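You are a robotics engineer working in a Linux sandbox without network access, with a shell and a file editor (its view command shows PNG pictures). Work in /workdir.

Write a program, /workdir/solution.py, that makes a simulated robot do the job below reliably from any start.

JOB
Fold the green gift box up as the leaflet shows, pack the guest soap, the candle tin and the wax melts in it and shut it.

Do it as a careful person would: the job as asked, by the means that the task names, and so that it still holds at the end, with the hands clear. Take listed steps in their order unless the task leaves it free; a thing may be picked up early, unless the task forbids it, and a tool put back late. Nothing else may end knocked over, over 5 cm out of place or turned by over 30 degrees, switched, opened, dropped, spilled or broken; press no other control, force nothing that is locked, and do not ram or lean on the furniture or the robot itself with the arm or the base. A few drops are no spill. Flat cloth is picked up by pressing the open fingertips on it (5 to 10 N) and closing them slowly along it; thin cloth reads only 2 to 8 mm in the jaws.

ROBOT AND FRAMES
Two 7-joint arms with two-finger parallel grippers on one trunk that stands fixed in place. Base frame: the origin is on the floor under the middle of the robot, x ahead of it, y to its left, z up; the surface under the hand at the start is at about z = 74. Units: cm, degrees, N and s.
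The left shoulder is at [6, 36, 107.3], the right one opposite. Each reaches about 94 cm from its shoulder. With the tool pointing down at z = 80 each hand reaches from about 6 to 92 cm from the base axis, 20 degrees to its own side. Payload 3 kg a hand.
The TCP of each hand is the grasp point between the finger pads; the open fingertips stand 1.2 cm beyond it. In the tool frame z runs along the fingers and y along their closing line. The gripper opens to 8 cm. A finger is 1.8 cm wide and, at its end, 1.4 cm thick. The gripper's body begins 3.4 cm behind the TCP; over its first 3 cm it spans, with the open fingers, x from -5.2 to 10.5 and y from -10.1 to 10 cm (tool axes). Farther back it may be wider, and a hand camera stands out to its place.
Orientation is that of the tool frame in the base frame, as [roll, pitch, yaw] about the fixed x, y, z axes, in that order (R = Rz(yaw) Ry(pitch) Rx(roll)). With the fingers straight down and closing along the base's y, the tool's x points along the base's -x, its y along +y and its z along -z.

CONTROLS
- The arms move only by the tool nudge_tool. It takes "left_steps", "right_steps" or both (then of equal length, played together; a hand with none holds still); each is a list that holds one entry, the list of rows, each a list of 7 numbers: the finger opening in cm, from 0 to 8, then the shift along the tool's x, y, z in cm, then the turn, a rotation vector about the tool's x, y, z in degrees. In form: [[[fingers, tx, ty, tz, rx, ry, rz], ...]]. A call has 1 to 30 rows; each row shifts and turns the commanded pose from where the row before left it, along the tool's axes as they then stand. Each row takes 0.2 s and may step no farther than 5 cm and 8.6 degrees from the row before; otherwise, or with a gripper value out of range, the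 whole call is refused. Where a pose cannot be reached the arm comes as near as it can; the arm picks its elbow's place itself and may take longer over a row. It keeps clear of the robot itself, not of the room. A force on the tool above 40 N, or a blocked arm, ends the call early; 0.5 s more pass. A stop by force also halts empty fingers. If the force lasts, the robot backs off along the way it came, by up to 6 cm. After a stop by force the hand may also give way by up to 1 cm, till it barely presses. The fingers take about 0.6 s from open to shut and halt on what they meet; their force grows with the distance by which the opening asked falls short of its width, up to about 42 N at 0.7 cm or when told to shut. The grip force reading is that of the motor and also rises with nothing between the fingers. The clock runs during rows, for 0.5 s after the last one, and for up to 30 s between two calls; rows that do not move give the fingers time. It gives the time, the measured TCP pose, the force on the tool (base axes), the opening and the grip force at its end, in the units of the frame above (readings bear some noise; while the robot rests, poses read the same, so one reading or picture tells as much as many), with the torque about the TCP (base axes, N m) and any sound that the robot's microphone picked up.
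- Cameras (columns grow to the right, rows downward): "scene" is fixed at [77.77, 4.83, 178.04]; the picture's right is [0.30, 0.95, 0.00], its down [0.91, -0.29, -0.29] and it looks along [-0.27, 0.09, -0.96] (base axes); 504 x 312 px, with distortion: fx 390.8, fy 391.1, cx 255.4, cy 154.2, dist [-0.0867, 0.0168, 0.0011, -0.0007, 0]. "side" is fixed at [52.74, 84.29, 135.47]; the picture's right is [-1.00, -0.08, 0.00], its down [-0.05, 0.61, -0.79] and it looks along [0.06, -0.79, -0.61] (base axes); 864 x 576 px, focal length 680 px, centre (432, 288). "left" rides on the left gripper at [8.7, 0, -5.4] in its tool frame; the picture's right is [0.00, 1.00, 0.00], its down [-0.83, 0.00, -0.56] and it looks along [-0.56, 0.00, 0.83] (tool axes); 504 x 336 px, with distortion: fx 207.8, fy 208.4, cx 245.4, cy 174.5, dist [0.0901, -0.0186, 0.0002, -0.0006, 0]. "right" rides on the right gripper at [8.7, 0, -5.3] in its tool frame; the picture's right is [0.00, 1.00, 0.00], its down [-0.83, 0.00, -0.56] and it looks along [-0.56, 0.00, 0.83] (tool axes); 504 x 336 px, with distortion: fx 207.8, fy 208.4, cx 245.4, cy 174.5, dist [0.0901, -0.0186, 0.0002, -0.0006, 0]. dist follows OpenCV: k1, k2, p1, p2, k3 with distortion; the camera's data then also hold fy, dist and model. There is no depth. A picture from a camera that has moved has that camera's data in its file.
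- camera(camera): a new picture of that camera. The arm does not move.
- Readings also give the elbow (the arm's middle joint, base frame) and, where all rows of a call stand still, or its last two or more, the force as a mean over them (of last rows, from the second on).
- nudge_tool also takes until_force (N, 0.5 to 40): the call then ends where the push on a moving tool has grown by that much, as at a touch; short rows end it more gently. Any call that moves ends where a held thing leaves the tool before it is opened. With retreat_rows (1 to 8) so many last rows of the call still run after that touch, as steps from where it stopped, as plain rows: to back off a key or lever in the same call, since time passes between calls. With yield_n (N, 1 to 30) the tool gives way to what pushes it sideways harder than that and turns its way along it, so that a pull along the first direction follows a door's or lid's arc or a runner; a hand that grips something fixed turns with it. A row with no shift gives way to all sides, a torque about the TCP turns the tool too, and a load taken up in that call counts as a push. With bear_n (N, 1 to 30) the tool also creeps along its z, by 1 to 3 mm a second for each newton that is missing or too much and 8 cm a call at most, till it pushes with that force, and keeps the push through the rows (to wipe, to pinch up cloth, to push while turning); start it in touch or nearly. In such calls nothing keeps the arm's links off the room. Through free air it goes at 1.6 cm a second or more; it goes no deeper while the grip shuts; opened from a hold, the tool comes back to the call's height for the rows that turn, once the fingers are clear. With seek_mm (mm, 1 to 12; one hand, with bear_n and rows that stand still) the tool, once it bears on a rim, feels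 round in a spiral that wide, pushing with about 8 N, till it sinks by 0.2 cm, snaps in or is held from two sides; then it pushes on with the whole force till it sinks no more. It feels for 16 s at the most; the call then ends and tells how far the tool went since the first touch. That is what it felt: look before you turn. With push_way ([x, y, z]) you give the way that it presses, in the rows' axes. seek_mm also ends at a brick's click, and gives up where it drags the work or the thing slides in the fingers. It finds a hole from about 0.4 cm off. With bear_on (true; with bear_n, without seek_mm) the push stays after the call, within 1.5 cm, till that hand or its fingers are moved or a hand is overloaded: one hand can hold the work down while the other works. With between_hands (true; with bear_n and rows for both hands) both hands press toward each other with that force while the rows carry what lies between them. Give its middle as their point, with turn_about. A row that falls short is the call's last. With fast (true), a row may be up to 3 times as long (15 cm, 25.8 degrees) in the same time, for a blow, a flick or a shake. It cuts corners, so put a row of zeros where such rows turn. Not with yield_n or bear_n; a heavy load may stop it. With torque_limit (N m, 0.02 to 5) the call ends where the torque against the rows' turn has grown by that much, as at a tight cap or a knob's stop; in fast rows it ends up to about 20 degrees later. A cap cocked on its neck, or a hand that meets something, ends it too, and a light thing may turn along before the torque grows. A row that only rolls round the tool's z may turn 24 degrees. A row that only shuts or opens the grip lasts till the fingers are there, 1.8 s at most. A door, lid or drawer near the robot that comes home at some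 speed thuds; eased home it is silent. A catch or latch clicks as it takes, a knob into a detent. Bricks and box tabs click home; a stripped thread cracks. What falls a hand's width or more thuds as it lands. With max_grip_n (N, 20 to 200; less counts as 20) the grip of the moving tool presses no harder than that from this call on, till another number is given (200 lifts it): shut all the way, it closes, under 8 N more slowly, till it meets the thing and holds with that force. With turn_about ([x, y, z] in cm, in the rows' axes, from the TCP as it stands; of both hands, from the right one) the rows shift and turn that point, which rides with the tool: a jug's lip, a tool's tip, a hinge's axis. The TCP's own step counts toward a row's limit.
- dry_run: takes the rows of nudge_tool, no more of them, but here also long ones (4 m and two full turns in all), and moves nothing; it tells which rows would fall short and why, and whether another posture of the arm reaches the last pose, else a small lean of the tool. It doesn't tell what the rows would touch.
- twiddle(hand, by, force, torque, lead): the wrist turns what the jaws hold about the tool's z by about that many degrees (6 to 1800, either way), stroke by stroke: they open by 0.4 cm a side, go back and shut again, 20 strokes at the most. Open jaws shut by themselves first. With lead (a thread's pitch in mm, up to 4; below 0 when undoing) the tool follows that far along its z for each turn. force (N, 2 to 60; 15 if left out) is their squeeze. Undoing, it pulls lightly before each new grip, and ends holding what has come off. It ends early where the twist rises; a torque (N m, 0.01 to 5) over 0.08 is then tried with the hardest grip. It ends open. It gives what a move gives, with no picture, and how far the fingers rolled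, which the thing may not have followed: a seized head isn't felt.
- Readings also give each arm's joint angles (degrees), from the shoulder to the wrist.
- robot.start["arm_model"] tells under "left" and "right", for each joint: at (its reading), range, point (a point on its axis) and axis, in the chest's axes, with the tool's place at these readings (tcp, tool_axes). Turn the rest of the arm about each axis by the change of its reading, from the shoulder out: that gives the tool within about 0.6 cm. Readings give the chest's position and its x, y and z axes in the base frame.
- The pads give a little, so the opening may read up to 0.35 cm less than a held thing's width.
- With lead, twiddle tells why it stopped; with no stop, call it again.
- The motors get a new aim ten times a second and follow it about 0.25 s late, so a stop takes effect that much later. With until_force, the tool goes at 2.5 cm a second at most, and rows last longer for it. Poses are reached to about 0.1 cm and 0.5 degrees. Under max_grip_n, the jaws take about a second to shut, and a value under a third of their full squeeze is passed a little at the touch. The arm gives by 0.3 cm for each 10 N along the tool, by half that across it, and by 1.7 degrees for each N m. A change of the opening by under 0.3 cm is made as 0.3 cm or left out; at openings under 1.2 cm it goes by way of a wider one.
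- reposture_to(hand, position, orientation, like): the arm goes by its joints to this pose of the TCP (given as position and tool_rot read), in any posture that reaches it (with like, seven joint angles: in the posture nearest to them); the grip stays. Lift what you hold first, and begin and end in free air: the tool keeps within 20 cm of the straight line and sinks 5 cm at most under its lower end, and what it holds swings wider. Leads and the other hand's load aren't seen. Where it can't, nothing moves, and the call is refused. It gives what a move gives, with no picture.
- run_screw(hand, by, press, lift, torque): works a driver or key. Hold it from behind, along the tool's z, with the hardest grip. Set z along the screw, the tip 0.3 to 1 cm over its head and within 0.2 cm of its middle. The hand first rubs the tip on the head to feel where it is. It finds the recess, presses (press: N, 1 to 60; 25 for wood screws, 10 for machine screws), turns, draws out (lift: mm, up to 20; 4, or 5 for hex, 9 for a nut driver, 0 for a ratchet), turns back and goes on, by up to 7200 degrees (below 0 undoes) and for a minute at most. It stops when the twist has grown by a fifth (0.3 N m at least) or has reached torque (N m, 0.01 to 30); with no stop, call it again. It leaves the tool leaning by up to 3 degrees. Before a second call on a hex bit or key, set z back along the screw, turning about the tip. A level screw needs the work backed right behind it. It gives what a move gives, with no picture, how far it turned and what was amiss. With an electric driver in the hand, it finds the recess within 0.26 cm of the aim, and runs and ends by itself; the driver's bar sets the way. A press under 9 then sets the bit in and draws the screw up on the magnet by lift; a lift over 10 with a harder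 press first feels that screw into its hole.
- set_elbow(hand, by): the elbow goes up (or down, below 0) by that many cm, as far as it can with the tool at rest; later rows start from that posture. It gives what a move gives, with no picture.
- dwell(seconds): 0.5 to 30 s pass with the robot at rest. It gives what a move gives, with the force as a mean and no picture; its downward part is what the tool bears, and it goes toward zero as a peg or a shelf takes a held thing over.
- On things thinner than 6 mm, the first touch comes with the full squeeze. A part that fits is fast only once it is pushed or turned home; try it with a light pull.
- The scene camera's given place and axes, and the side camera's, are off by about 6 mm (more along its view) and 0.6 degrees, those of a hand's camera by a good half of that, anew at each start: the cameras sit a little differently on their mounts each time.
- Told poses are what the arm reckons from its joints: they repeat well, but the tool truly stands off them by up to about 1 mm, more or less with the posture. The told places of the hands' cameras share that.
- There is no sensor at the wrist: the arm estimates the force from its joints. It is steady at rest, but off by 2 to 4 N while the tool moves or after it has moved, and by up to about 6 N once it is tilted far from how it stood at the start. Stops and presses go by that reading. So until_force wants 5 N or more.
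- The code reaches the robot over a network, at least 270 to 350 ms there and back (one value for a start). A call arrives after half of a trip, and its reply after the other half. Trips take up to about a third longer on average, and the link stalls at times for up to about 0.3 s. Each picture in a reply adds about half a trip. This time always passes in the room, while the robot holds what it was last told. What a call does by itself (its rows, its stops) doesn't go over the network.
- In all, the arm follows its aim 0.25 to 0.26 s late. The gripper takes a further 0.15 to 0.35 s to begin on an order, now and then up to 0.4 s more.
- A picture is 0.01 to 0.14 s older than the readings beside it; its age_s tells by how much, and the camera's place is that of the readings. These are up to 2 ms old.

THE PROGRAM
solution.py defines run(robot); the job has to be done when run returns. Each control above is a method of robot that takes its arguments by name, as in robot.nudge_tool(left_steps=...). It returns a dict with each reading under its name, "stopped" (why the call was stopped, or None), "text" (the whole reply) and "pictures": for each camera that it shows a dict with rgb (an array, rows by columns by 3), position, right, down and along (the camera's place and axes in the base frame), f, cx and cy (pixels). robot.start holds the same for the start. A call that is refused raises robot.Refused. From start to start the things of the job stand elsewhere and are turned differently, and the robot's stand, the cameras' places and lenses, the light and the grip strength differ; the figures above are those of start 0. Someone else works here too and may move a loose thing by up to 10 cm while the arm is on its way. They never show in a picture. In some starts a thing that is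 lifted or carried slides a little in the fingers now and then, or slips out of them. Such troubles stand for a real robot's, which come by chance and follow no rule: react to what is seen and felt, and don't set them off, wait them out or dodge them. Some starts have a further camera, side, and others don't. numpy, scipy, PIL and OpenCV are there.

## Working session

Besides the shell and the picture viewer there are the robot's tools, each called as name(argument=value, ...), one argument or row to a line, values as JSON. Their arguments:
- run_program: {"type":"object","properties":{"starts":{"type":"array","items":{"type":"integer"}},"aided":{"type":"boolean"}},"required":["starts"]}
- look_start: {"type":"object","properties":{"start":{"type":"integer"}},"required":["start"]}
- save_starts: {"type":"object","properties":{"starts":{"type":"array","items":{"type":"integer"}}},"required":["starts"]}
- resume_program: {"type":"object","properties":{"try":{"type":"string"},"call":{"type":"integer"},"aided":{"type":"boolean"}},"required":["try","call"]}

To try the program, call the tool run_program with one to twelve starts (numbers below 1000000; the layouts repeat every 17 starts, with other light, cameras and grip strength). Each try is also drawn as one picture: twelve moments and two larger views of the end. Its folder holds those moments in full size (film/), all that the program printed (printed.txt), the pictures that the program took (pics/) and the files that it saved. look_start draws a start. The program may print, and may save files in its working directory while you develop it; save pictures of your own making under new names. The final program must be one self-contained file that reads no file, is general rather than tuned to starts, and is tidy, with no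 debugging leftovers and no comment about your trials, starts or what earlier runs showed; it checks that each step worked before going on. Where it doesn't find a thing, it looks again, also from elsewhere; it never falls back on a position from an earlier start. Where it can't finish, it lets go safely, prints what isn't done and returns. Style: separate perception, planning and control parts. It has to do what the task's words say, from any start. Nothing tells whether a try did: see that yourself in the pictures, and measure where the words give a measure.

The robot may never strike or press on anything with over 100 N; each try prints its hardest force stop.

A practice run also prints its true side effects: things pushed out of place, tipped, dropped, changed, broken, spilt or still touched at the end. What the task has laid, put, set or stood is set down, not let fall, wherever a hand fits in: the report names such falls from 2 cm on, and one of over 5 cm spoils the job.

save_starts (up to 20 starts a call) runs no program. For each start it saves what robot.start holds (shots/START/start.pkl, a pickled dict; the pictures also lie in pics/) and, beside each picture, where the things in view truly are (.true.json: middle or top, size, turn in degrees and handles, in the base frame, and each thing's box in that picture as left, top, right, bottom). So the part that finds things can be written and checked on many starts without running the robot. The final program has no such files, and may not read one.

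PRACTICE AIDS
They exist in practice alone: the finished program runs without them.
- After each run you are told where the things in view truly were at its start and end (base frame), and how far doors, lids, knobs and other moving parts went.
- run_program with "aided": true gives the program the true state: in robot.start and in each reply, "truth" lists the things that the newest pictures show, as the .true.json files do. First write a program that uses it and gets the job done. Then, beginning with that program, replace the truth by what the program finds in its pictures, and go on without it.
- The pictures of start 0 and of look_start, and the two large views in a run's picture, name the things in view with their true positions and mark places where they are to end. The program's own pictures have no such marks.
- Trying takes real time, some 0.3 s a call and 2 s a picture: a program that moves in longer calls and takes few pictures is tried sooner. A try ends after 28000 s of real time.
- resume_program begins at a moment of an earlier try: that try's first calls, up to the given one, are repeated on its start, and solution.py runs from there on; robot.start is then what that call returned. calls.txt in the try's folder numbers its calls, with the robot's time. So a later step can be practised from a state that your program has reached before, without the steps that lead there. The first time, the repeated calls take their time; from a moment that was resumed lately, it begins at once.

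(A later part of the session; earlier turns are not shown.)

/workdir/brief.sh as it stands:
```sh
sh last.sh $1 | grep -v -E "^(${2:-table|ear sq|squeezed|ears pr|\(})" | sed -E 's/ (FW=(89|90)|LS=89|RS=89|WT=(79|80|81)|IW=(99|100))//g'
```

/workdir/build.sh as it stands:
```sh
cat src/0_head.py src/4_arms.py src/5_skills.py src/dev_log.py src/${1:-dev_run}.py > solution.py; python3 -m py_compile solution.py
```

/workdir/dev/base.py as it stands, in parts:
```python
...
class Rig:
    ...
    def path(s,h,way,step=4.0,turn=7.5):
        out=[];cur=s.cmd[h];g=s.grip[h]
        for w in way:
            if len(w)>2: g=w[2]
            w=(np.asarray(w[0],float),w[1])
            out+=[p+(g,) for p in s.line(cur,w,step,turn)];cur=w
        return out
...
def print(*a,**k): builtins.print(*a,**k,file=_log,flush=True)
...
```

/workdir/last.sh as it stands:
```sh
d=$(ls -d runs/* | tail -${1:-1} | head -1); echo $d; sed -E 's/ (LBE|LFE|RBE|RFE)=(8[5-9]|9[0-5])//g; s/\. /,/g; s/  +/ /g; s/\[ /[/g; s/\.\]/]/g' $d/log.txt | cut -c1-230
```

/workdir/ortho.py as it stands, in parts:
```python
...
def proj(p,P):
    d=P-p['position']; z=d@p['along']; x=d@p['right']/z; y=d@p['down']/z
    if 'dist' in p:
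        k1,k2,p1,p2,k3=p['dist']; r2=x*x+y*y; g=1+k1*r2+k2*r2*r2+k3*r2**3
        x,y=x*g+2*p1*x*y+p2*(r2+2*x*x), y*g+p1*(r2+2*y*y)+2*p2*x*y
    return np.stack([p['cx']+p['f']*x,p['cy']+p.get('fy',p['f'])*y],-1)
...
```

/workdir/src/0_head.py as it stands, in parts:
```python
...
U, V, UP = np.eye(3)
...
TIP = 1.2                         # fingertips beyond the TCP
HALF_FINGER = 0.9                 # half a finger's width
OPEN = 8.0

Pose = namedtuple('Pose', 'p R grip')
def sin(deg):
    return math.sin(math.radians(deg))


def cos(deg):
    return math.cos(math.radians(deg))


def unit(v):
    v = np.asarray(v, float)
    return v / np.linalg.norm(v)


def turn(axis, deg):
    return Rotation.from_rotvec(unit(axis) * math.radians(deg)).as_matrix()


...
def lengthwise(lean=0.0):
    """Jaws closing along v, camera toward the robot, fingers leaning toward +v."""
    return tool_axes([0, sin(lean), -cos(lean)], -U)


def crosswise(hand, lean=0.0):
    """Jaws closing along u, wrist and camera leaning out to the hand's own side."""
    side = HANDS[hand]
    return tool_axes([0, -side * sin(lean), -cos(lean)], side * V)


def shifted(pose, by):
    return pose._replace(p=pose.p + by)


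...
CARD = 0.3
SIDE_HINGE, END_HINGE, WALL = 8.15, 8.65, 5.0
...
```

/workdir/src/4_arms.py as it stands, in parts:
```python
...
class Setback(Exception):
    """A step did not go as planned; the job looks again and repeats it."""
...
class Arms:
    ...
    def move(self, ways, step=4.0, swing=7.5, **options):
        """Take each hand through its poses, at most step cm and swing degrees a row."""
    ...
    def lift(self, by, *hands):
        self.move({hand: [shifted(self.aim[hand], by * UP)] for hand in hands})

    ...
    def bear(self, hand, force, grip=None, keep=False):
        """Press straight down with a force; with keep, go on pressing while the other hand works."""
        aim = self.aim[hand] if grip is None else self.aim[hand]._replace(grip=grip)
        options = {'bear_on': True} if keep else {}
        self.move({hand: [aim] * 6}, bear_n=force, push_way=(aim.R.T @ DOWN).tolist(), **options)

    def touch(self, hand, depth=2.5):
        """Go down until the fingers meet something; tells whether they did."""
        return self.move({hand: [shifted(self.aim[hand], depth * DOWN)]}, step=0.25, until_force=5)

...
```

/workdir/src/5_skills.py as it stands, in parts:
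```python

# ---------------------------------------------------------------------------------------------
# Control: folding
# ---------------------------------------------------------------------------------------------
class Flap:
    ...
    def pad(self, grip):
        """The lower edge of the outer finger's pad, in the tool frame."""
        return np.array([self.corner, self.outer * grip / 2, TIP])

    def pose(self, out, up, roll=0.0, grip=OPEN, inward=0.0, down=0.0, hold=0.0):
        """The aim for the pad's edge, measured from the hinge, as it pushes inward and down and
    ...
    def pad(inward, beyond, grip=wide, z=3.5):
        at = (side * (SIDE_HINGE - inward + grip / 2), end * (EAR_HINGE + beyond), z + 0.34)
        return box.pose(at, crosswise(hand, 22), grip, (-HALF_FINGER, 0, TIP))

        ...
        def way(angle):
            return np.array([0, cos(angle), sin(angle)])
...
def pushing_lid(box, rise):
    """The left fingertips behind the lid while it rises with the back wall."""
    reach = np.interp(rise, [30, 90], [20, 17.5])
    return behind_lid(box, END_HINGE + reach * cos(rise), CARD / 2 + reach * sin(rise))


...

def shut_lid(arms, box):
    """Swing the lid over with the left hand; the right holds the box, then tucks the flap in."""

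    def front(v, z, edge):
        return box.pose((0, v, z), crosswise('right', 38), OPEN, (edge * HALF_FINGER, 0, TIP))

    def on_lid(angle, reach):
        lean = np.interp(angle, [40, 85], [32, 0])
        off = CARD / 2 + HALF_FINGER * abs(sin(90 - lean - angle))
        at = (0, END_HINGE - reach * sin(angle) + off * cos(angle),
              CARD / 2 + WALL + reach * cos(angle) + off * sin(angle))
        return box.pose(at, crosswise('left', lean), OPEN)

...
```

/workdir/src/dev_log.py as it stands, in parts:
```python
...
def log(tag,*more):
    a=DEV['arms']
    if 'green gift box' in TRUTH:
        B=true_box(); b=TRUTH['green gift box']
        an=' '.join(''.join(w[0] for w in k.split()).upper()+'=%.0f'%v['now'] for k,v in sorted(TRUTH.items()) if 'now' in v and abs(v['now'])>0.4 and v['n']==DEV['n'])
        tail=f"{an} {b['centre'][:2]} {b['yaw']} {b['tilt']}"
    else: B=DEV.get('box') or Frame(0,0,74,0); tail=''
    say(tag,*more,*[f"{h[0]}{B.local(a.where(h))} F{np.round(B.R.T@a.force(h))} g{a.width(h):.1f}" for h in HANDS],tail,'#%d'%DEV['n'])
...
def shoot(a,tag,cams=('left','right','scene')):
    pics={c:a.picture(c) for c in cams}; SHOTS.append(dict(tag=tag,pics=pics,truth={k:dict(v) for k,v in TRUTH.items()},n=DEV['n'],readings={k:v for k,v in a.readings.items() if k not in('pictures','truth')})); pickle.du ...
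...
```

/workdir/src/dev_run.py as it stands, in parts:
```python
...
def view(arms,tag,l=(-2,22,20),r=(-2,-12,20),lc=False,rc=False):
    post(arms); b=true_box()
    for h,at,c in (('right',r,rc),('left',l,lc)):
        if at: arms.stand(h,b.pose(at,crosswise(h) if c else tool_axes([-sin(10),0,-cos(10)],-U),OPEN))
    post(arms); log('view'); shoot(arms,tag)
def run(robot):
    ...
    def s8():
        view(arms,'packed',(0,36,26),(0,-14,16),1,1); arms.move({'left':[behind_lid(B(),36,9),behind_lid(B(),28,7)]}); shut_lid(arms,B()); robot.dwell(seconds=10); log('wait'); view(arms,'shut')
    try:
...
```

```bash
cd /workdir; python3 - <<'E'
s=open('src/5_skills.py').read()
a=s.index("def shut_lid(arms, box):"); b=s.index("# ---------------------------------------------------------------------------------------------\n# Control: carrying")
new='''def on_lid(angle, reach, off=0.0):
    """A point on the outside of the lid, which stands at an angle to the upright back wall."""
    off += CARD / 2
    return np.array([0, END_HINGE - reach * sin(angle) + off * cos(angle),
                     CARD / 2 + WALL + reach * cos(angle) + off * sin(angle)])


def cradle(box, angle, back=0.0):
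    """One left fingertip on the lid and the other behind the back wall."""
    span, rear = 7.6, np.array([0, END_HINGE + CARD / 2 + back, 4.0])
    along = unit(on_lid(angle, 1) - on_lid(angle, 0))
    to_hinge = on_lid(angle, 0) - rear
    reach = math.sqrt((to_hinge @ along) ** 2 - to_hinge @ to_hinge + span ** 2) - to_hinge @ along
    _, dv, dz = on_lid(angle, reach) - rear
    return box.pose(rear, lengthwise(-math.degrees(math.atan2(dz, -dv))), span, (0, span / 2, TIP))


def shut_lid(arms, box):
    """Swing the lid over with the left hand; the right holds the box, then tucks the flap in."""

    def front(v, z, edge):
        return box.pose((0, v, z), crosswise('right', 38), OPEN, (edge * HALF_FINGER, 0, TIP))

    def both_fingers(angle, reach):
        return box.pose(on_lid(angle, reach), crosswise('left', 32), OPEN, (-HALF_FINGER, 0, TIP))

    def one_finger(angle, reach, twist=90):
        R = crosswise('left', 32) @ turn(UP, -twist)
        finger = (-HALF_FINGER * cos(twist), -3.8 - FINGER * sin(twist), TIP)
        return box.pose(on_lid(angle, reach) - U * 4 * cos(twist), R, 7.6, finger)

    arms.reach({'right': [front(-14, 13, 1), front(-8.5, 8, 1)]})
    arms.move({'right': [front(-8.5, 6.3, 1)]}, step=0.7)
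    if not arms.touch('right', 1.8):
        raise Setback('the right hand did not meet the front wall')
    arms.bear('right', 16, keep=True)
    arms.move({'left': [pushing_lid(box, rise) for rise in range(30, 91, 5)]}, step=1.5)
    arms.move({'left': [both_fingers(angle, np.interp(angle, [20, 42], [12, 9.5])) for angle in range(6, 43, 4)]}, step=1)
    log('lid 42')  #D
    arms.move({'left': [one_finger(42, 9.5, twist) for twist in range(6, 91, 6)]}, step=1)
    log('pivoted')  #D
    arms.reach({'right': [front(-8.8, 6.2, 1), front(-14.5, 8.2, -1)]}, step=0.7)
    log('hold off')  #D
    arms.move({'left': [one_finger(48, 8.8), one_finger(54, 8.2), cradle(box, 60, 1), cradle(box, 64, 0.3)]}, step=0.5)
    log('lid 64')  #D
    arms.move({'left': [cradle(box, angle) for angle in (68, 72)]}, step=0.3)
    log('lid 72')  #D
    for v, z in ((-10.5, 8.2), (-9.3, 7.9), (-8.2, 7.4), (-7.2, 6.9)):
        arms.move({'right': [front(v, z, -1)]}, step=0.4)
        log('tuck')  #D
    arms.move({'left': [cradle(box, 78)], 'right': [front(-7.45, 6.8, -1)]}, step=0.15)
    log('lid 78')  #D
    arms.move({'right': [front(-12, 7.5, -1)]}, step=1)
    log('off')  #D
    arms.move({'left': [cradle(box, angle) for angle in (82, 86, 90)]}, step=0.3)
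    log('lid 90')  #D
    arms.bear('left', 12)
    log('pressed')  #D
    arms.move({'left': [cradle(box, 90, 0.5), shifted(cradle(box, 90, 0.5), 3 * UP)]}, step=1)
    log('up')  #D
    arms.lift(12, 'left', 'right')
    log('shut')  #D


'''
open('src/5_skills.py','w').write(s[:a]+new+s[b:])
s=open('src/0_head.py').read()
s=s.replace("OPEN = 8.0\n","FINGER = 1.35                     # a fingertip's thickness\nOPEN = 8.0\n")
open('src/0_head.py','w').write(s)
s=open('src/dev_run.py').read()
s=s.replace("FIRST=7","FIRST=8").replace("view(arms,'packed',(0,36,26),(0,-14,16),1,1);","FIRST==8 or view(arms,'packed',(0,36,26),(0,-14,16),1,1);").replace("; view(arms,'shut')","; shoot(arms,'shut')")
open('src/dev_run.py','w').write(s)
E
sh build.sh; grep -n -B1 -A6 "camera" runs/077_start6/calls.txt | head -20
```

```text
4-4 9.0 s reposture_to
5:5 9.4 s camera
6:6 9.8 s camera
7:7 10.3 s camera
8-8 13.0 s nudge_tool
9-9 15.9 s nudge_tool
10-10 17.9 s nudge_tool
11-11 21.1 s nudge_tool
12-12 22.5 s nudge_tool
13-13 24.2 s nudge_tool
--
21-21 39.3 s reposture_to
22:22 39.6 s camera
23:23 40.1 s camera
24:24 40.6 s camera
25-25 44.2 s nudge_tool
26-26 45.6 s reposture_to
27-27 49.1 s nudge_tool
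28-28 50.7 s reposture_to
29:29 51.0 s camera
```

resume_program(
  try="077_start6",
  call=280,
  aided=true,
)

```text
start 6: the program ran to its end; ended at 615 s after 21 calls; force stops 1, the hardest at 45 N; side effects: gift set lid is still touched; picture: runs/078_start6/film.png
truly, at the start (base frame, cm): green gift box middle [58.0, -5.0, 74.1], turned -2.0 degrees; guest soap middle [44.0, -22.3, 75.1], turned -26.0 degrees; green gift box inside top [58.0, -4.8, 74.3], turned -2.0 degrees; candle tin middle [64.4, -35.8, 75.1], turned -15.0 degrees; wax melts middle [46.7, -32.6, 75.0], turned 111.0 degrees; green gift box back wall middle [58.5, 6.2, 74.1], turned to -0.0 degrees (shut 90.0, open 0.0); green gift box right back ear middle [69.1, 5.7, 74.1], turned to 0.0 degrees (shut 90.0, open 0.0); green gift box right side middle [68.7, -5.4, 74.1], turned to -0.0 degrees (shut 90.0, open 0.0); green gift box lid middle [58.9, 16.8, 74.1], turned to 0.0 degrees (shut 90.0, open 0.0); green gift box left back ear middle [47.8, 6.6, 74.1], turned to 0.0 degrees (shut 90.0, open 0.0); green gift box right lid wing middle [68.6, 16.7, 74.1], turned to 0.0 degrees (shut 90.0, open 0.0); green gift box left side middle [47.4, -4.5, 74.1], turned to -0.0 degrees (shut 90.0, open 0.0); green gift box left lid wing middle [49.3, 17.6, 74.1], turned to 0.0 degrees (shut 90.0, open 0.0); green gift box front wall middle [57.5, -16.2, 74.1], turned to -0.0 degrees (shut 90.0, open 0.0); gift box leaflet middle [89.5, 11.9, 87.3], turned -103.0 degrees; green gift box right front ear middle [68.2, -16.7, 74.1], turned to -0.0 degrees (shut 90.0, open 0.0)
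truly, at the end (base frame, cm): green gift box middle [50.6, 4.4, 74.1], turned 11.0 degrees; guest soap middle [52.1, 7.7, 75.4], turned 101.0 degrees; green gift box inside top [50.6, 4.5, 74.3], turned 11.0 degrees; candle tin middle [51.3, 0.6, 75.4], turned -4.0 degrees; green gift box lid flap middle [52.2, -3.7, 81.3], turned to 66.2 degrees (shut 90.0, open 0.0); green gift box wall top middle [52.2, -3.8, 79.2], turned to 88.9 degrees (shut 90.0, open 0.0); green gift box back wall middle [49.0, 13.0, 76.7], turned to 87.5 degrees (shut 90.0, open 0.0); green gift box lid middle [50.5, 5.3, 81.0], turned to 79.2 degrees (shut 90.0, open 0.0); green gift box front wall middle [52.2, -4.2, 76.7], turned to 89.4 degrees (shut 90.0, open 0.0); green gift box left back ear middle [43.8, 11.6, 76.7], turned to 89.4 degrees (shut 90.0, open 0.0); green gift box right back ear middle [54.4, 13.6, 76.7], turned to 89.4 degrees (shut 90.0, open 0.0); green gift box left lid wing middle [43.0, 3.1, 79.2], turned to 90.2 degrees (shut 90.0, open 0.0); green gift box right lid wing middle [58.2, 5.9, 79.2], turned to 90.7 degrees (shut 90.0, open 0.0); green gift box left side middle [42.6, 2.8, 76.7], turned to 89.2 degrees (shut 90.0, open 0.0); green gift box right side middle [58.7, 5.9, 76.7], turned to 89.2 degrees (shut 90.0, open 0.0); gift box leaflet middle [89.5, 11.9, 87.3], turned -103.0 degrees
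truly, parts that move: green gift box back wall turns from 90 (shut) to 0 (open) degrees: -0 at the start, -0 to 90.6 on the way, 87.5 at the end; green gift box right back ear turns from 90 (shut) to 0 (open) degrees: 0 at the start, 0 to 90.8 on the way, 89.4 at the end; green gift box right side turns from 90 (shut) to 0 (open) degrees: -0 at the start, -0 to 89.2 on the way, 89.2 at the end; green gift box lid turns from 90 (shut) to 0 (open) degrees: 0 at the start, 0 to 79.2 on the way, 79.2 at the end; green gift box left back ear turns from 90 (shut) to 0 (open) degrees: 0 at the start, 0 to 90.8 on the way, 89.4 at the end; green gift box right lid wing turns from 90 (shut) to 0 (open) degrees: 0 at the start, 0 to 90.7 on the way, 90.7 at the end; green gift box left side turns from 90 (shut) to 0 (open) degrees: -0 at the start, -0 to 89.2 on the way, 89.2 at the end; green gift box left lid wing turns from 90 (shut) to 0 (open) degrees: 0 at the start, 0 to 90.2 on the way, 90.2 at the end
```

```bash
cd /workdir; sh brief.sh 1 'zzz'
```

```text
runs/078_start6
== stage 8 #0
lid 42 l[-0.15 3.15 11.82] F[0,1,3] g8.0 r[0.1 -7.8 5.87] F[0, 1,16] g7.9 BW=90 IW=90 LLW=90 L=42 LF=61 RLW=91 WT=89 [50.2, 5.9] 11.0 0 #7
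pivoted l[-0.07 6.7 9.63] F[-1, 1, 2] g7.6 r[0.1 -7.8 5.87] F[0, 0,16] g7.9 BW=90 IW=90 LLW=90 L=42 LF=61 RLW=91 WT=89 [50.2, 5.9] 11.0 0 #8
hold off l[-0.08 6.71 9.63] F[-1, 0, 2] g7.6 r[0.1 -15.17 7.63] F[-1, 0,-0] g8.0 BW=90 IW=90 LLW=90 L=42 LF=61 RLW=91 WT=89 [50.2, 5.9] 11.0 0 #10
lid 64 l[-0.11 6.55 6.17] F[-1, 0, 3] g7.6 r[-0.01 -14.55 7.64] F[0,0,0] g8.0 BW=90 IW=90 LLW=90 L=60 LF=61 RLW=91 WT=89 [50.4, 5.3] 11.0 0 #11
lid 72 l[0.1 6.55 5.76] F[-1, 1, 3] g7.6 r[0.17 -14.09 7.62] F[1, 1,-0] g8.0 BW=90 IW=90 LLW=90 L=68 LF=61 RLW=91 WT=89 [50.3, 4.8] 11.0 0 #12
tuck l[0.01 6.54 5.81] F[-2, 0, 3] g7.6 r[0.19 -10.17 7.68] F[1,-1,-1] g8.0 BW=90 IW=90 LLW=90 L=68 LF=61 RLW=91 WT=89 [50.3, 4.8] 11.0 0 #13
tuck l[-0.09 6.58 5.96] F[-3, 4, 9] g7.6 r[0.1 -9.03 7.4 ] F[0,-2,-2] g8.0 BW=90 IW=90 LLW=90 L=65 LF=79 RLW=91 WT=89 [50.4, 4.8] 11.0 0 #14
tuck l[-0.08 6.58 5.98] F[-3, 4, 9] g7.6 r[0.1 -7.84 6.89] F[2,-1,-2] g8.0 BW=90 IW=90 LLW=90 L=65 LF=98 RLW=91 WT=89 [50.4, 4.8] 11.0 0 #15
tuck l[-0.06 6.53 5.92] F[-2, 3, 7] g7.6 r[0.07 -6.82 6.37] F[2,-2,-0] g8.0 BW=90 IW=90 LLW=90 L=66 LF=113 RLW=91 WT=89 [50.4, 4.8] 11.0 0 #16
lid 78 l[-0.06 6.54 5.53] F[-1, 2, 5] g7.6 r[0.02 -6.86 6.32] F[0,-3,-1] g8.0 BW=90 IW=90 LLW=90 L=74 LF=126 RLW=91 WT=89 [50.5, 4.6] 11.0 0 #17
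off l[-0.09 6.54 5.43] F[-1, 1, 2] g7.6 r[0.03 -11.36 7.01] F[2,1,0] g8.0 BW=90 IW=90 LLW=90 L=76 LF=93 RLW=91 WT=89 [50.5, 4.6] 11.0 0 #18
lid 90 l[0.01 6.57 5.99] F[-5, 8,30] g7.5 r[-0.06 -11.15 7.02] F[2, 1,-0] g8.0 BW=91 IW=90 LLW=90 L=75 LF=94 RLW=91 WT=89 [50.6, 4.4] 11.0 0 #19
pressed l[0.01 6.55 6.13] F[0, 4,14] g7.5 r[-0.05 -11.14 7.01] F[2,1,0] g8.0 BW=90 IW=90 LLW=90 L=75 LF=94 RLW=91 WT=89 [50.6, 4.4] 11.0 0 #20
STOP stopped in row 4 (left hand): the force on the tool passed its limit at 45 N (the readings are from after the stop); the commanded pose is now the measured one #21
SETBACK stopped in row 4 (left hand): the force on the tool passed its limit at 45 N (the readings are from after the stop); the commanded pose is now the measured one
at l[0.06 6.62 6.01] F[-1,-2, 2] g7.6 r[-0.04 -11.23 6.94] F[1, 0,-0] g8.0 BW=88 IW=90 LLW=90 L=79 LF=67 RLW=91 WT=89 [50.6, 4.4] 11.0 0 #21
 Q [15, 20, 15, 141, 19, 12, 21] e[23, 29, 134] [-40, 54, 59, 131, -19, 19, -77] e[32, -49, 122] 614.5
```

```bash
cd /workdir; python3 - <<'E'
s=open('src/5_skills.py').read()
a=s.index("def cradle(box"); b=s.index("# ---------------------------------------------------------------------------------------------\n# Control: carrying")
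new='''def cradle(box, angle, twist=90):
    """One left fingertip on the lid; as the lid comes down, the other backs up the back wall."""
    span, at = 7.1, on_lid(angle, 6.5 + 2.5 * cos(twist))
    lean = min(32, math.degrees(math.acos((END_HINGE + CARD / 2 - at[1]) / span)))
    at += (on_lid(angle, 0, FINGER * sin(twist)) - on_lid(angle, 0)) * max(0, sin(90 - angle - lean))
    return box.pose(at - U * span / 2 * cos(twist), crosswise('left', lean) @ turn(UP, -twist), span,
                    (-HALF_FINGER * cos(twist), -span / 2, TIP))


def shut_lid(arms, box):
    """Swing the lid over with the left hand; the right holds the box, then tucks the flap in."""

    def front(v, z, edge):
        return box.pose((0, v, z), crosswise('right', 38), OPEN, (edge * HALF_FINGER, 0, TIP))

    def both_fingers(angle, reach):
        return box.pose(on_lid(angle, reach), crosswise('left', 32), 7.1, (-HALF_FINGER, 0, TIP))

    arms.reach({'right': [front(-14, 13, 1), front(-8.5, 8, 1)]})
    arms.move({'right': [front(-8.5, 6.3, 1)]}, step=0.7)
    if not arms.touch('right', 1.8):
        raise Setback('the right hand did not meet the front wall')
    arms.bear('right', 16, keep=True)
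    arms.move({'left': [pushing_lid(box, rise) for rise in range(30, 91, 5)]}, step=1.5)
    arms.move({'left': [both_fingers(angle, np.interp(angle, [20, 42], [12, 9])) for angle in range(6, 43, 4)]}, step=1)
    log('lid 42')  #D
    arms.move({'left': [cradle(box, 42, twist) for twist in range(6, 91, 6)]}, step=1)
    log('pivoted')  #D
    arms.reach({'right': [front(-8.8, 6.2, 1), front(-14.5, 8.2, -1)]}, step=0.7)
    log('hold off')  #D
    arms.move({'left': [cradle(box, angle) for angle in range(45, 73, 3)]}, step=0.4)
    log('lid 72')  #D
    for v, z in ((-10.5, 8.2), (-9.3, 7.9), (-8.2, 7.4), (-7.2, 6.9)):
        arms.move({'right': [front(v, z, -1)]}, step=0.4)
        log('tuck')  #D
    arms.move({'left': [cradle(box, 79)], 'right': [front(-7.45, 6.8, -1)]}, step=0.15)
    log('lid 79')  #D
    arms.move({'right': [front(-12, 7.5, -1)]}, step=1)
    log('off')  #D
    arms.move({'left': [cradle(box, 85)]}, step=0.2, until_force=18)
    log('lid 85')  #D
    arms.move({'right': [front(-12, 10, 1), front(-6.5, 10, 1), front(-6.5, 8.3, 1)]}, step=1.5)
    arms.move({'right': [front(-6.5, 5.6, 1)]}, step=0.25, until_force=12)
    log('lid 90')  #D
    arms.move({'left': [shifted(arms.aim['left'], box.way(0.6 * V + UP)), shifted(arms.aim['left'], box.way(2 * V + 8 * UP))]}, step=1)
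    arms.bear('right', 14)
    log('pressed')  #D
    arms.lift(2, 'right')
    log('up')  #D
    arms.lift(10, 'left', 'right')
    log('shut')  #D


'''
open('src/5_skills.py','w').write(s[:a]+new+s[b:])
E
sh build.sh
```

```text
(no output)
```

resume_program(
  try="077_start6",
  call=280,
  aided=true,
)

```text
start 6: the program ran to its end; ended at 636 s after 28 calls; force stops 0; side effects: none; picture: runs/079_start6/film.png
truly, at the start (base frame, cm): green gift box middle [58.0, -5.0, 74.1], turned -2.0 degrees; guest soap middle [44.0, -22.3, 75.1], turned -26.0 degrees; green gift box inside top [58.0, -4.8, 74.3], turned -2.0 degrees; candle tin middle [64.4, -35.8, 75.1], turned -15.0 degrees; wax melts middle [46.7, -32.6, 75.0], turned 111.0 degrees; green gift box back wall middle [58.5, 6.2, 74.1], turned to -0.0 degrees (shut 90.0, open 0.0); green gift box right back ear middle [69.1, 5.7, 74.1], turned to 0.0 degrees (shut 90.0, open 0.0); green gift box right side middle [68.7, -5.4, 74.1], turned to -0.0 degrees (shut 90.0, open 0.0); green gift box lid middle [58.9, 16.8, 74.1], turned to 0.0 degrees (shut 90.0, open 0.0); green gift box left back ear middle [47.8, 6.6, 74.1], turned to 0.0 degrees (shut 90.0, open 0.0); green gift box right lid wing middle [68.6, 16.7, 74.1], turned to 0.0 degrees (shut 90.0, open 0.0); green gift box left side middle [47.4, -4.5, 74.1], turned to -0.0 degrees (shut 90.0, open 0.0); green gift box left lid wing middle [49.3, 17.6, 74.1], turned to 0.0 degrees (shut 90.0, open 0.0); green gift box front wall middle [57.5, -16.2, 74.1], turned to -0.0 degrees (shut 90.0, open 0.0); gift box leaflet middle [89.5, 11.9, 87.3], turned -103.0 degrees; green gift box right front ear middle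 [68.2, -16.7, 74.1], turned to -0.0 degrees (shut 90.0, open 0.0)
truly, at the end (base frame, cm): green gift box middle [50.3, 5.6, 74.1], turned 11.0 degrees; green gift box inside top [50.3, 5.8, 74.3], turned 11.0 degrees; green gift box wall top middle [51.9, -2.6, 79.2], turned to 88.9 degrees (shut 90.0, open 0.0); green gift box lid middle [50.2, 6.3, 78.8], turned to 94.6 degrees (shut 90.0, open 0.0); green gift box inner wall middle [51.8, -2.2, 76.7], turned to 90.3 degrees (shut 90.0, open 0.0); green gift box front wall middle [52.0, -2.9, 76.7], turned to 89.4 degrees (shut 90.0, open 0.0); green gift box left front ear middle [46.8, -3.6, 76.7], turned to 89.6 degrees (shut 90.0, open 0.0); green gift box left lid wing middle [42.7, 4.6, 76.9], turned to 89.8 degrees (shut 90.0, open 0.0); green gift box right lid wing middle [57.8, 7.5, 76.9], turned to 90.2 degrees (shut 90.0, open 0.0); green gift box left side middle [42.3, 4.1, 76.7], turned to 89.6 degrees (shut 90.0, open 0.0); green gift box right side middle [58.3, 7.2, 76.7], turned to 89.6 degrees (shut 90.0, open 0.0); green gift box back wall middle [48.6, 14.2, 76.7], turned to 87.7 degrees (shut 90.0, open 0.0); green gift box left back ear middle [43.5, 12.8, 76.7], turned to 89.7 degrees (shut 90.0, open 0.0); gift box leaflet middle [89.5, 11.9, 87.3], turned -103.0 degrees
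truly, parts that move: green gift box back wall turns from 90 (shut) to 0 (open) degrees: -0 at the start, -0 to 90.5 on the way, 87.7 at the end; green gift box right back ear turns from 90 (shut) to 0 (open) degrees: 0 at the start, 0 to 90 on the way, 89.4 at the end; green gift box right side turns from 90 (shut) to 0 (open) degrees: -0 at the start, -0 to 89.6 on the way, 89.6 at the end; green gift box lid turns from 90 (shut) to 0 (open) degrees: 0 at the start, 0 to 94.6 on the way, 94.6 at the end; green gift box left back ear turns from 90 (shut) to 0 (open) degrees: 0 at the start, 0 to 90 on the way, 89.7 at the end; green gift box right lid wing turns from 90 (shut) to 0 (open) degrees: 0 at the start, 0 to 90.7 on the way, 90.2 at the end; green gift box left side turns from 90 (shut) to 0 (open) degrees: -0 at the start, -0 to 89.6 on the way, 89.6 at the end; green gift box left lid wing turns from 90 (shut) to 0 (open) degrees: 0 at the start, 0 to 90.2 on the way, 89.8 at the end
```

```bash
cd /workdir; sh brief.sh 1 'zzz'
```

```text
runs/079_start6
== stage 8 #0
lid 42 l[-0.01 3.56 11.51] F[-1, 1, 2] g7.1 r[0.04 -7.78 5.86] F[-1, 3,16] g8.0 BW=90 IW=90 LLW=90 L=41 LF=61 RLW=91 WT=89 [50.2, 5.9] 11.0 0 #7
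pivoted l[0.04 7.77 8.52] F[-1, 1, 2] g7.1 r[0.04 -7.79 5.85] F[-1, 3,17] g8.0 BW=90 IW=90 LLW=90 L=41 LF=61 RLW=91 WT=89 [50.2, 5.9] 11.0 0 #8
hold off l[0.04 7.82 8.51] F[-0, 0, 2] g7.1 r[-0.03 -15.06 7.61] F[-1, 0,-0] g8.0 BW=90 IW=90 LLW=90 L=41 RLW=91 WT=89 [50.2, 5.8] 11.0 0 #10
lid 72 l[0.03 5.92 5.72] F[-1,-2, 4] g7.1 r[-0.14 -14.88 7.6 ] F[-1, 1, 0] g8.0 BW=90 IW=90 LLW=90 L=70 LF=61 RLW=91 WT=89 [50.3, 5.6] 11.0 0 #11
tuck l[-0.01 5.93 5.74] F[-1,-1, 3] g7.1 r[-0.07 -10.88 7.68] F[1, 0,-1] g8.0 BW=90 IW=90 LLW=90 L=70 LF=61 RLW=91 WT=89 [50.3, 5.6] 11.0 0 #12
tuck l[-0.01 5.94 5.75] F[-2,-1, 4] g7.1 r[-0.08 -9.67 7.39] F[0,-1,-2] g8.0 BW=90 IW=90 LLW=90 L=70 LF=74 RLW=91 WT=89 [50.3, 5.6] 11.0 0 #13
tuck l[-0.01 5.93 5.72] F[-1,-1, 3] g7.1 r[-0.05 -8.57 7, ] F[1,-0,-0] g8.0 BW=87 IW=90 LLW=90 L=75 LF=86 RLW=91 WT=89 [50.3, 5.6] 11.0 0 #14
tuck l[-0.01 5.96 5.73] F[-0, 0, 2] g7.1 r[-0.04 -7.6 6.42] F[-1,-1, 0] g8.0 BW=86 IW=90 LLW=90 L=76 LF=104 RLW=91 WT=89 [50.3, 5.6] 11.0 0 #15
lid 79 l[-0.05 5.79 5.21] F[-2, 2, 1] g7.1 r[-0.05 -7.95 6.36] F[0,-3,-0] g8.0 BW=86 IW=90 LLW=90 L=82 LF=96 RLW=90 WT=89 [50.3, 5.7] 11.0 0 #16
off l[0.03 5.83 5.21] F[-1,-1, 1] g7.1 r[-0.1 -12.32 6.98] F[2, 1,-0] g8.0 BW=86 IW=90 LLW=90 L=82 LF=92 RLW=90 WT=89 [50.3, 5.6] 11.0 0 #17
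lid 85 l[-0.01 5.83 4.68] F[-0,-0, 3] g7.1 r[-0.11 -12.32 6.96] F[2, 1,-0] g8.0 BW=87 IW=90 LLW=90 L=87 LF=91 RLW=90 WT=89 [50.3, 5.6] 11.0 0 #18
lid 90 l[0, 5.82 4.67] F[-0,-1, 2] g7.1 r[-0.1 -5.45 6.26] F[1,1,3] g8.0 BW=87 IW=90 LLW=90 L=91 LF=88 RLW=90 WT=89 [50.3, 5.6] 11.0 0 #20
pressed l[0.01 7.83 12.62] F[-1,-0, 0] g7.1 r[-0.07 -5.47 5.26] F[-1, 1,10] g8.0 BW=88 IW=90 LLW=90 LS=90 L=95 LF=85 RLW=90 RS=90 WT=89 [50.3, 5.6] 11.0 0 #22
up l[0.03 7.82 12.61] F[-1,-0, 0] g7.1 r[-0.07 -5.47 6.93] F[-0, 1,-1] g8.0 BW=88 IW=90 LLW=90 LS=90 L=95 LF=85 RLW=90 RS=90 WT=89 [50.3, 5.6] 11.0 0 #23
shut l[0.05 7.81 22.62] F[-1, 0, 0] g7.1 r[0.01 -5.45 16.94] F[1,1,0] g8.0 BW=88 IW=90 LLW=90 LS=90 L=95 LF=85 RLW=90 RS=90 WT=89 [50.3, 5.6] 11.0 0 #24
wait l[0.05 7.81 22.62] F[-1, 0, 0] g7.1 r[0.01 -5.45 16.94] F[1,1,0] g8.0 BW=88 IW=90 LLW=90 LS=90 L=95 LF=85 RLW=90 RS=90 WT=89 [50.3, 5.6] 11.0 0 #25
```

View /workdir/runs/079_start6/film.png

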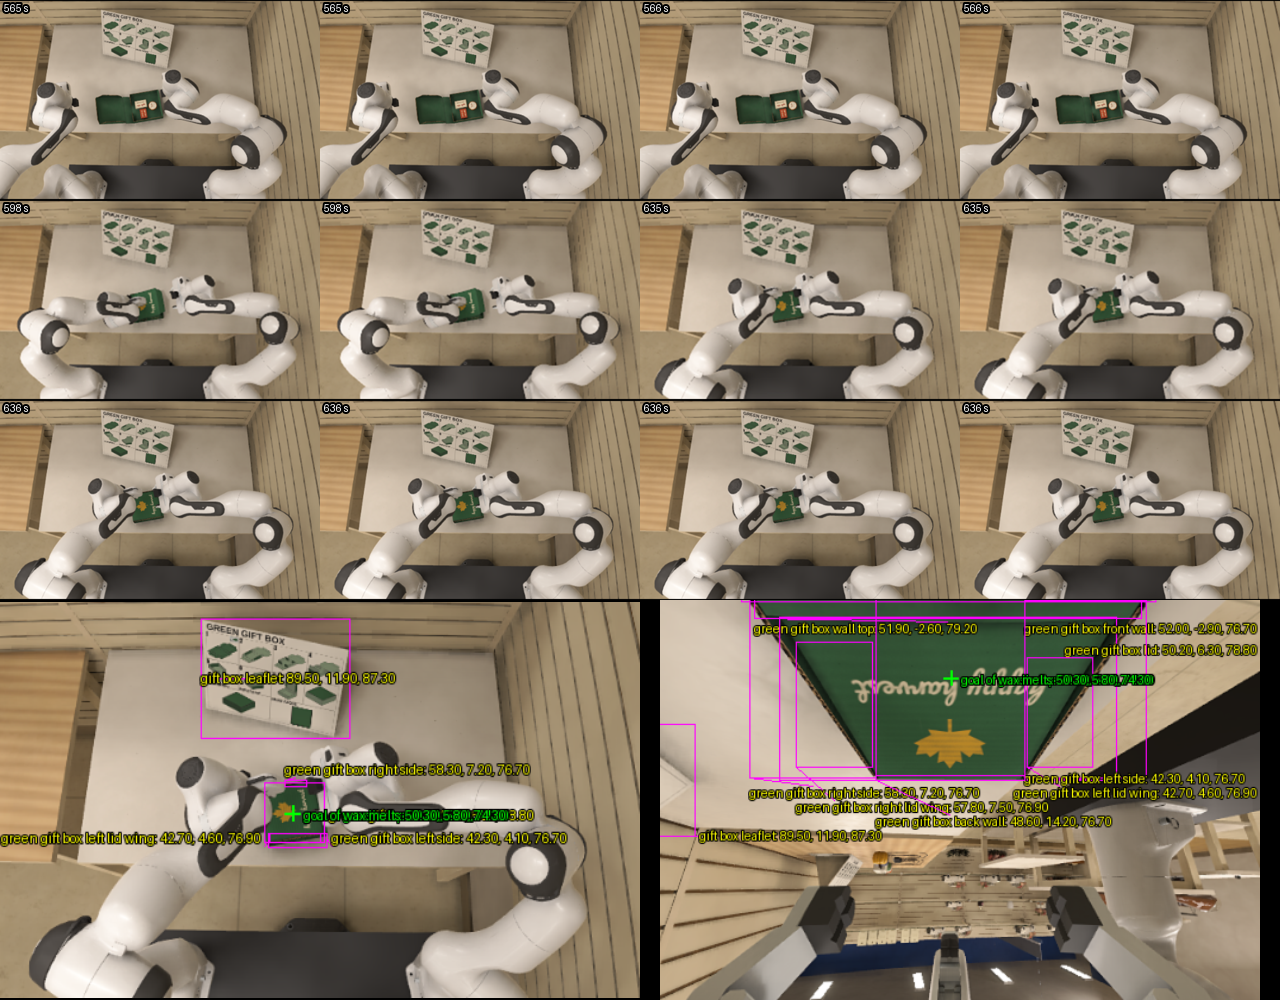

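```bash
cd /workdir; cat > dev/mos.py <<'E'
import pickle,sys,cv2,numpy as np
def mosaic(ims,n,path='/workdir/v/a.png'):
    h=max(i.shape[0] for i in ims); w=max(i.shape[1] for i in ims)
    ims=[np.pad(i,((0,h-i.shape[0]),(0,w-i.shape[1]),(0,0))) for i in ims]; ims+=[ims[0]*0]*(-len(ims)%n)
    cv2.imwrite(path,np.vstack([np.hstack(ims[k:k+n]) for k in range(0,len(ims),n)])[...,::-1])
def label(im,t):
    im=np.ascontiguousarray(im).copy(); cv2.putText(im,t,(4,16),0,.5,(255,0,0),2); return im
E
python3 - <<'E'
import sys; sys.path.insert(0,'/workdir/dev')
from mos import *
S=pickle.load(open('/workdir/runs/075_start6/shots.pkl','rb'))+pickle.load(open('/workdir/runs/076_start6/shots.pkl','rb'))
print(S[0]['pics']['left'].keys())
mosaic([label(s['pics'][c]['rgb'][:260],s['tag']+' '+c) for s in S if s['tag'] in('flat','wings','sides','ears','ends scooped','front','tabs','open') for c in('left','right')],4)
E
```

```text
dict_keys(['position', 'right', 'down', 'along', 'f', 'cx', 'cy', 'fy', 'dist', 'model', 'age_s', 'rgb'])
```

View /workdir/v/a.png

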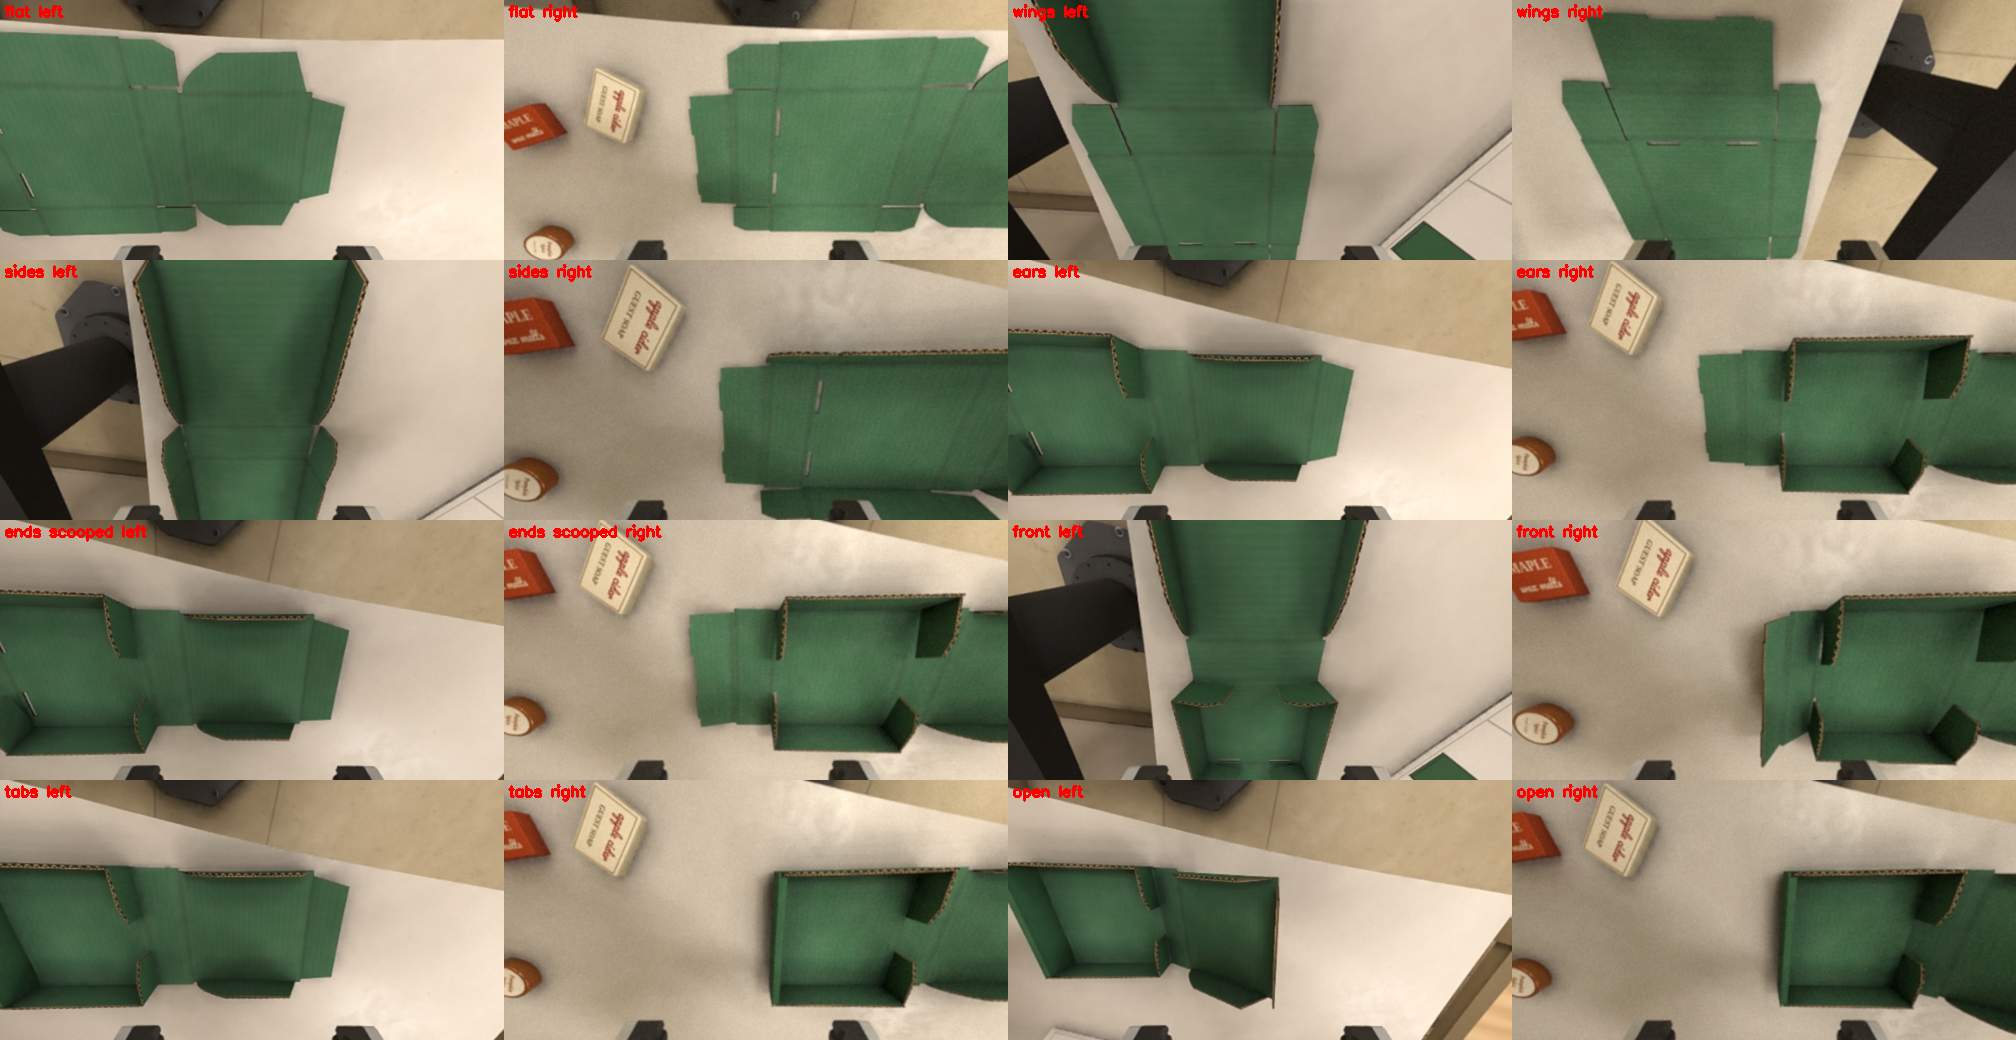

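save_starts(
  starts=[17,18,19,20,21,22,23,24,25,26,27,28,29,30,31,32,33,34,35,36],
)

```text
shots/17: start.pkl, pics/000_scene.true.json, pics/000_right.true.json, pics/000_left.true.json, pics/000_side.true.json
shots/18: start.pkl, pics/000_scene.true.json, pics/000_right.true.json, pics/000_left.true.json, pics/000_side.true.json
shots/19: start.pkl, pics/000_scene.true.json, pics/000_right.true.json, pics/000_left.true.json, pics/000_side.true.json
shots/20: start.pkl, pics/000_scene.true.json, pics/000_right.true.json, pics/000_left.true.json, pics/000_side.true.json
shots/21: start.pkl, pics/000_scene.true.json, pics/000_right.true.json, pics/000_left.true.json, pics/000_side.true.json
shots/22: start.pkl, pics/000_scene.true.json, pics/000_right.true.json, pics/000_left.true.json, pics/000_side.true.json
shots/23: start.pkl, pics/000_scene.true.json, pics/000_right.true.json, pics/000_left.true.json, pics/000_side.true.json
shots/24: start.pkl, pics/000_scene.true.json, pics/000_right.true.json, pics/000_left.true.json, pics/000_side.true.json
shots/25: start.pkl, pics/000_scene.true.json, pics/000_right.true.json, pics/000_left.true.json, pics/000_side.true.json
shots/26: start.pkl, pics/000_scene.true.json, pics/000_right.true.json, pics/000_left.true.json, pics/000_side.true.json
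shots/27: start.pkl, pics/000_scene.true.json, pics/000_right.true.json, pics/000_left.true.json, pics/000_side.true.json
shots/28: start.pkl, pics/000_scene.true.json, pics/000_right.true.json, pics/000_left.true.json, pics/000_side.true.json
shots/29: start.pkl, pics/000_scene.true.json, pics/000_right.true.json, pics/000_left.true.json, pics/000_side.true.json
shots/30: start.pkl, pics/000_scene.true.json, pics/000_right.true.json, pics/000_left.true.json, pics/000_side.true.json
shots/31: start.pkl, pics/000_scene.true.json, pics/000_right.true.json, pics/000_left.true.json, pics/000_side.true.json
shots/32: start.pkl, pics/000_scene.true.json, pics/000_right.true.json, pics/000_left.true.json, pics/000_side.true.json
shots/33: start.pkl, pics/000_scene.true.json, pics/000_right.true.json, pics/000_left.true.json, pics/000_side.true.json
shots/34: start.pkl, pics/000_scene.true.json, pics/000_right.true.json, pics/000_left.true.json, pics/000_side.true.json
shots/35: start.pkl, pics/000_scene.true.json, pics/000_right.true.json, pics/000_left.true.json, pics/000_side.true.json
shots/36: start.pkl, pics/000_scene.true.json, pics/000_right.true.json, pics/000_left.true.json, pics/000_side.true.json
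```

```bash
cd /workdir; cat > dev/itemmos.py <<'E'
import sys; sys.path.insert(0,'/workdir'); sys.path.insert(0,'/workdir/dev')
from mos import *
from ortho import proj
import json,glob,os
def truth(i):
    th={}
    for f in glob.glob(f'/workdir/shots/{i}/pics/*.true.json'):
        for t in json.load(open(f))['things']: th[t['name']]=t
    return th
if __name__=='__main__':
  ims=[]
  for i in list(range(0,37,2)):
    s=pickle.load(open(f'/workdir/shots/{i}/start.pkl','rb')); th=truth(i)
    for c in ('scene','right'):
        p=s['pictures'][c]
        for n in ('guest soap','candle tin','wax melts'):
            if n not in th: ims.append(np.zeros((120,120,3),np.uint8)); continue
            x,y,z=th[n]['centre']; Y,X=np.meshgrid(y+np.arange(6,-6,-.1)[:120],x+np.arange(6,-6,-.1)[:120])
            m=proj(p,np.stack([X,Y,X*0+z],-1)).astype(np.float32)
            ims.append(cv2.remap(p['rgb'],m[...,0]-.5,m[...,1]-.5,cv2.INTER_CUBIC))
  mosaic(ims,12)
E
python3 dev/itemmos.py
```

```text
(no output)
```

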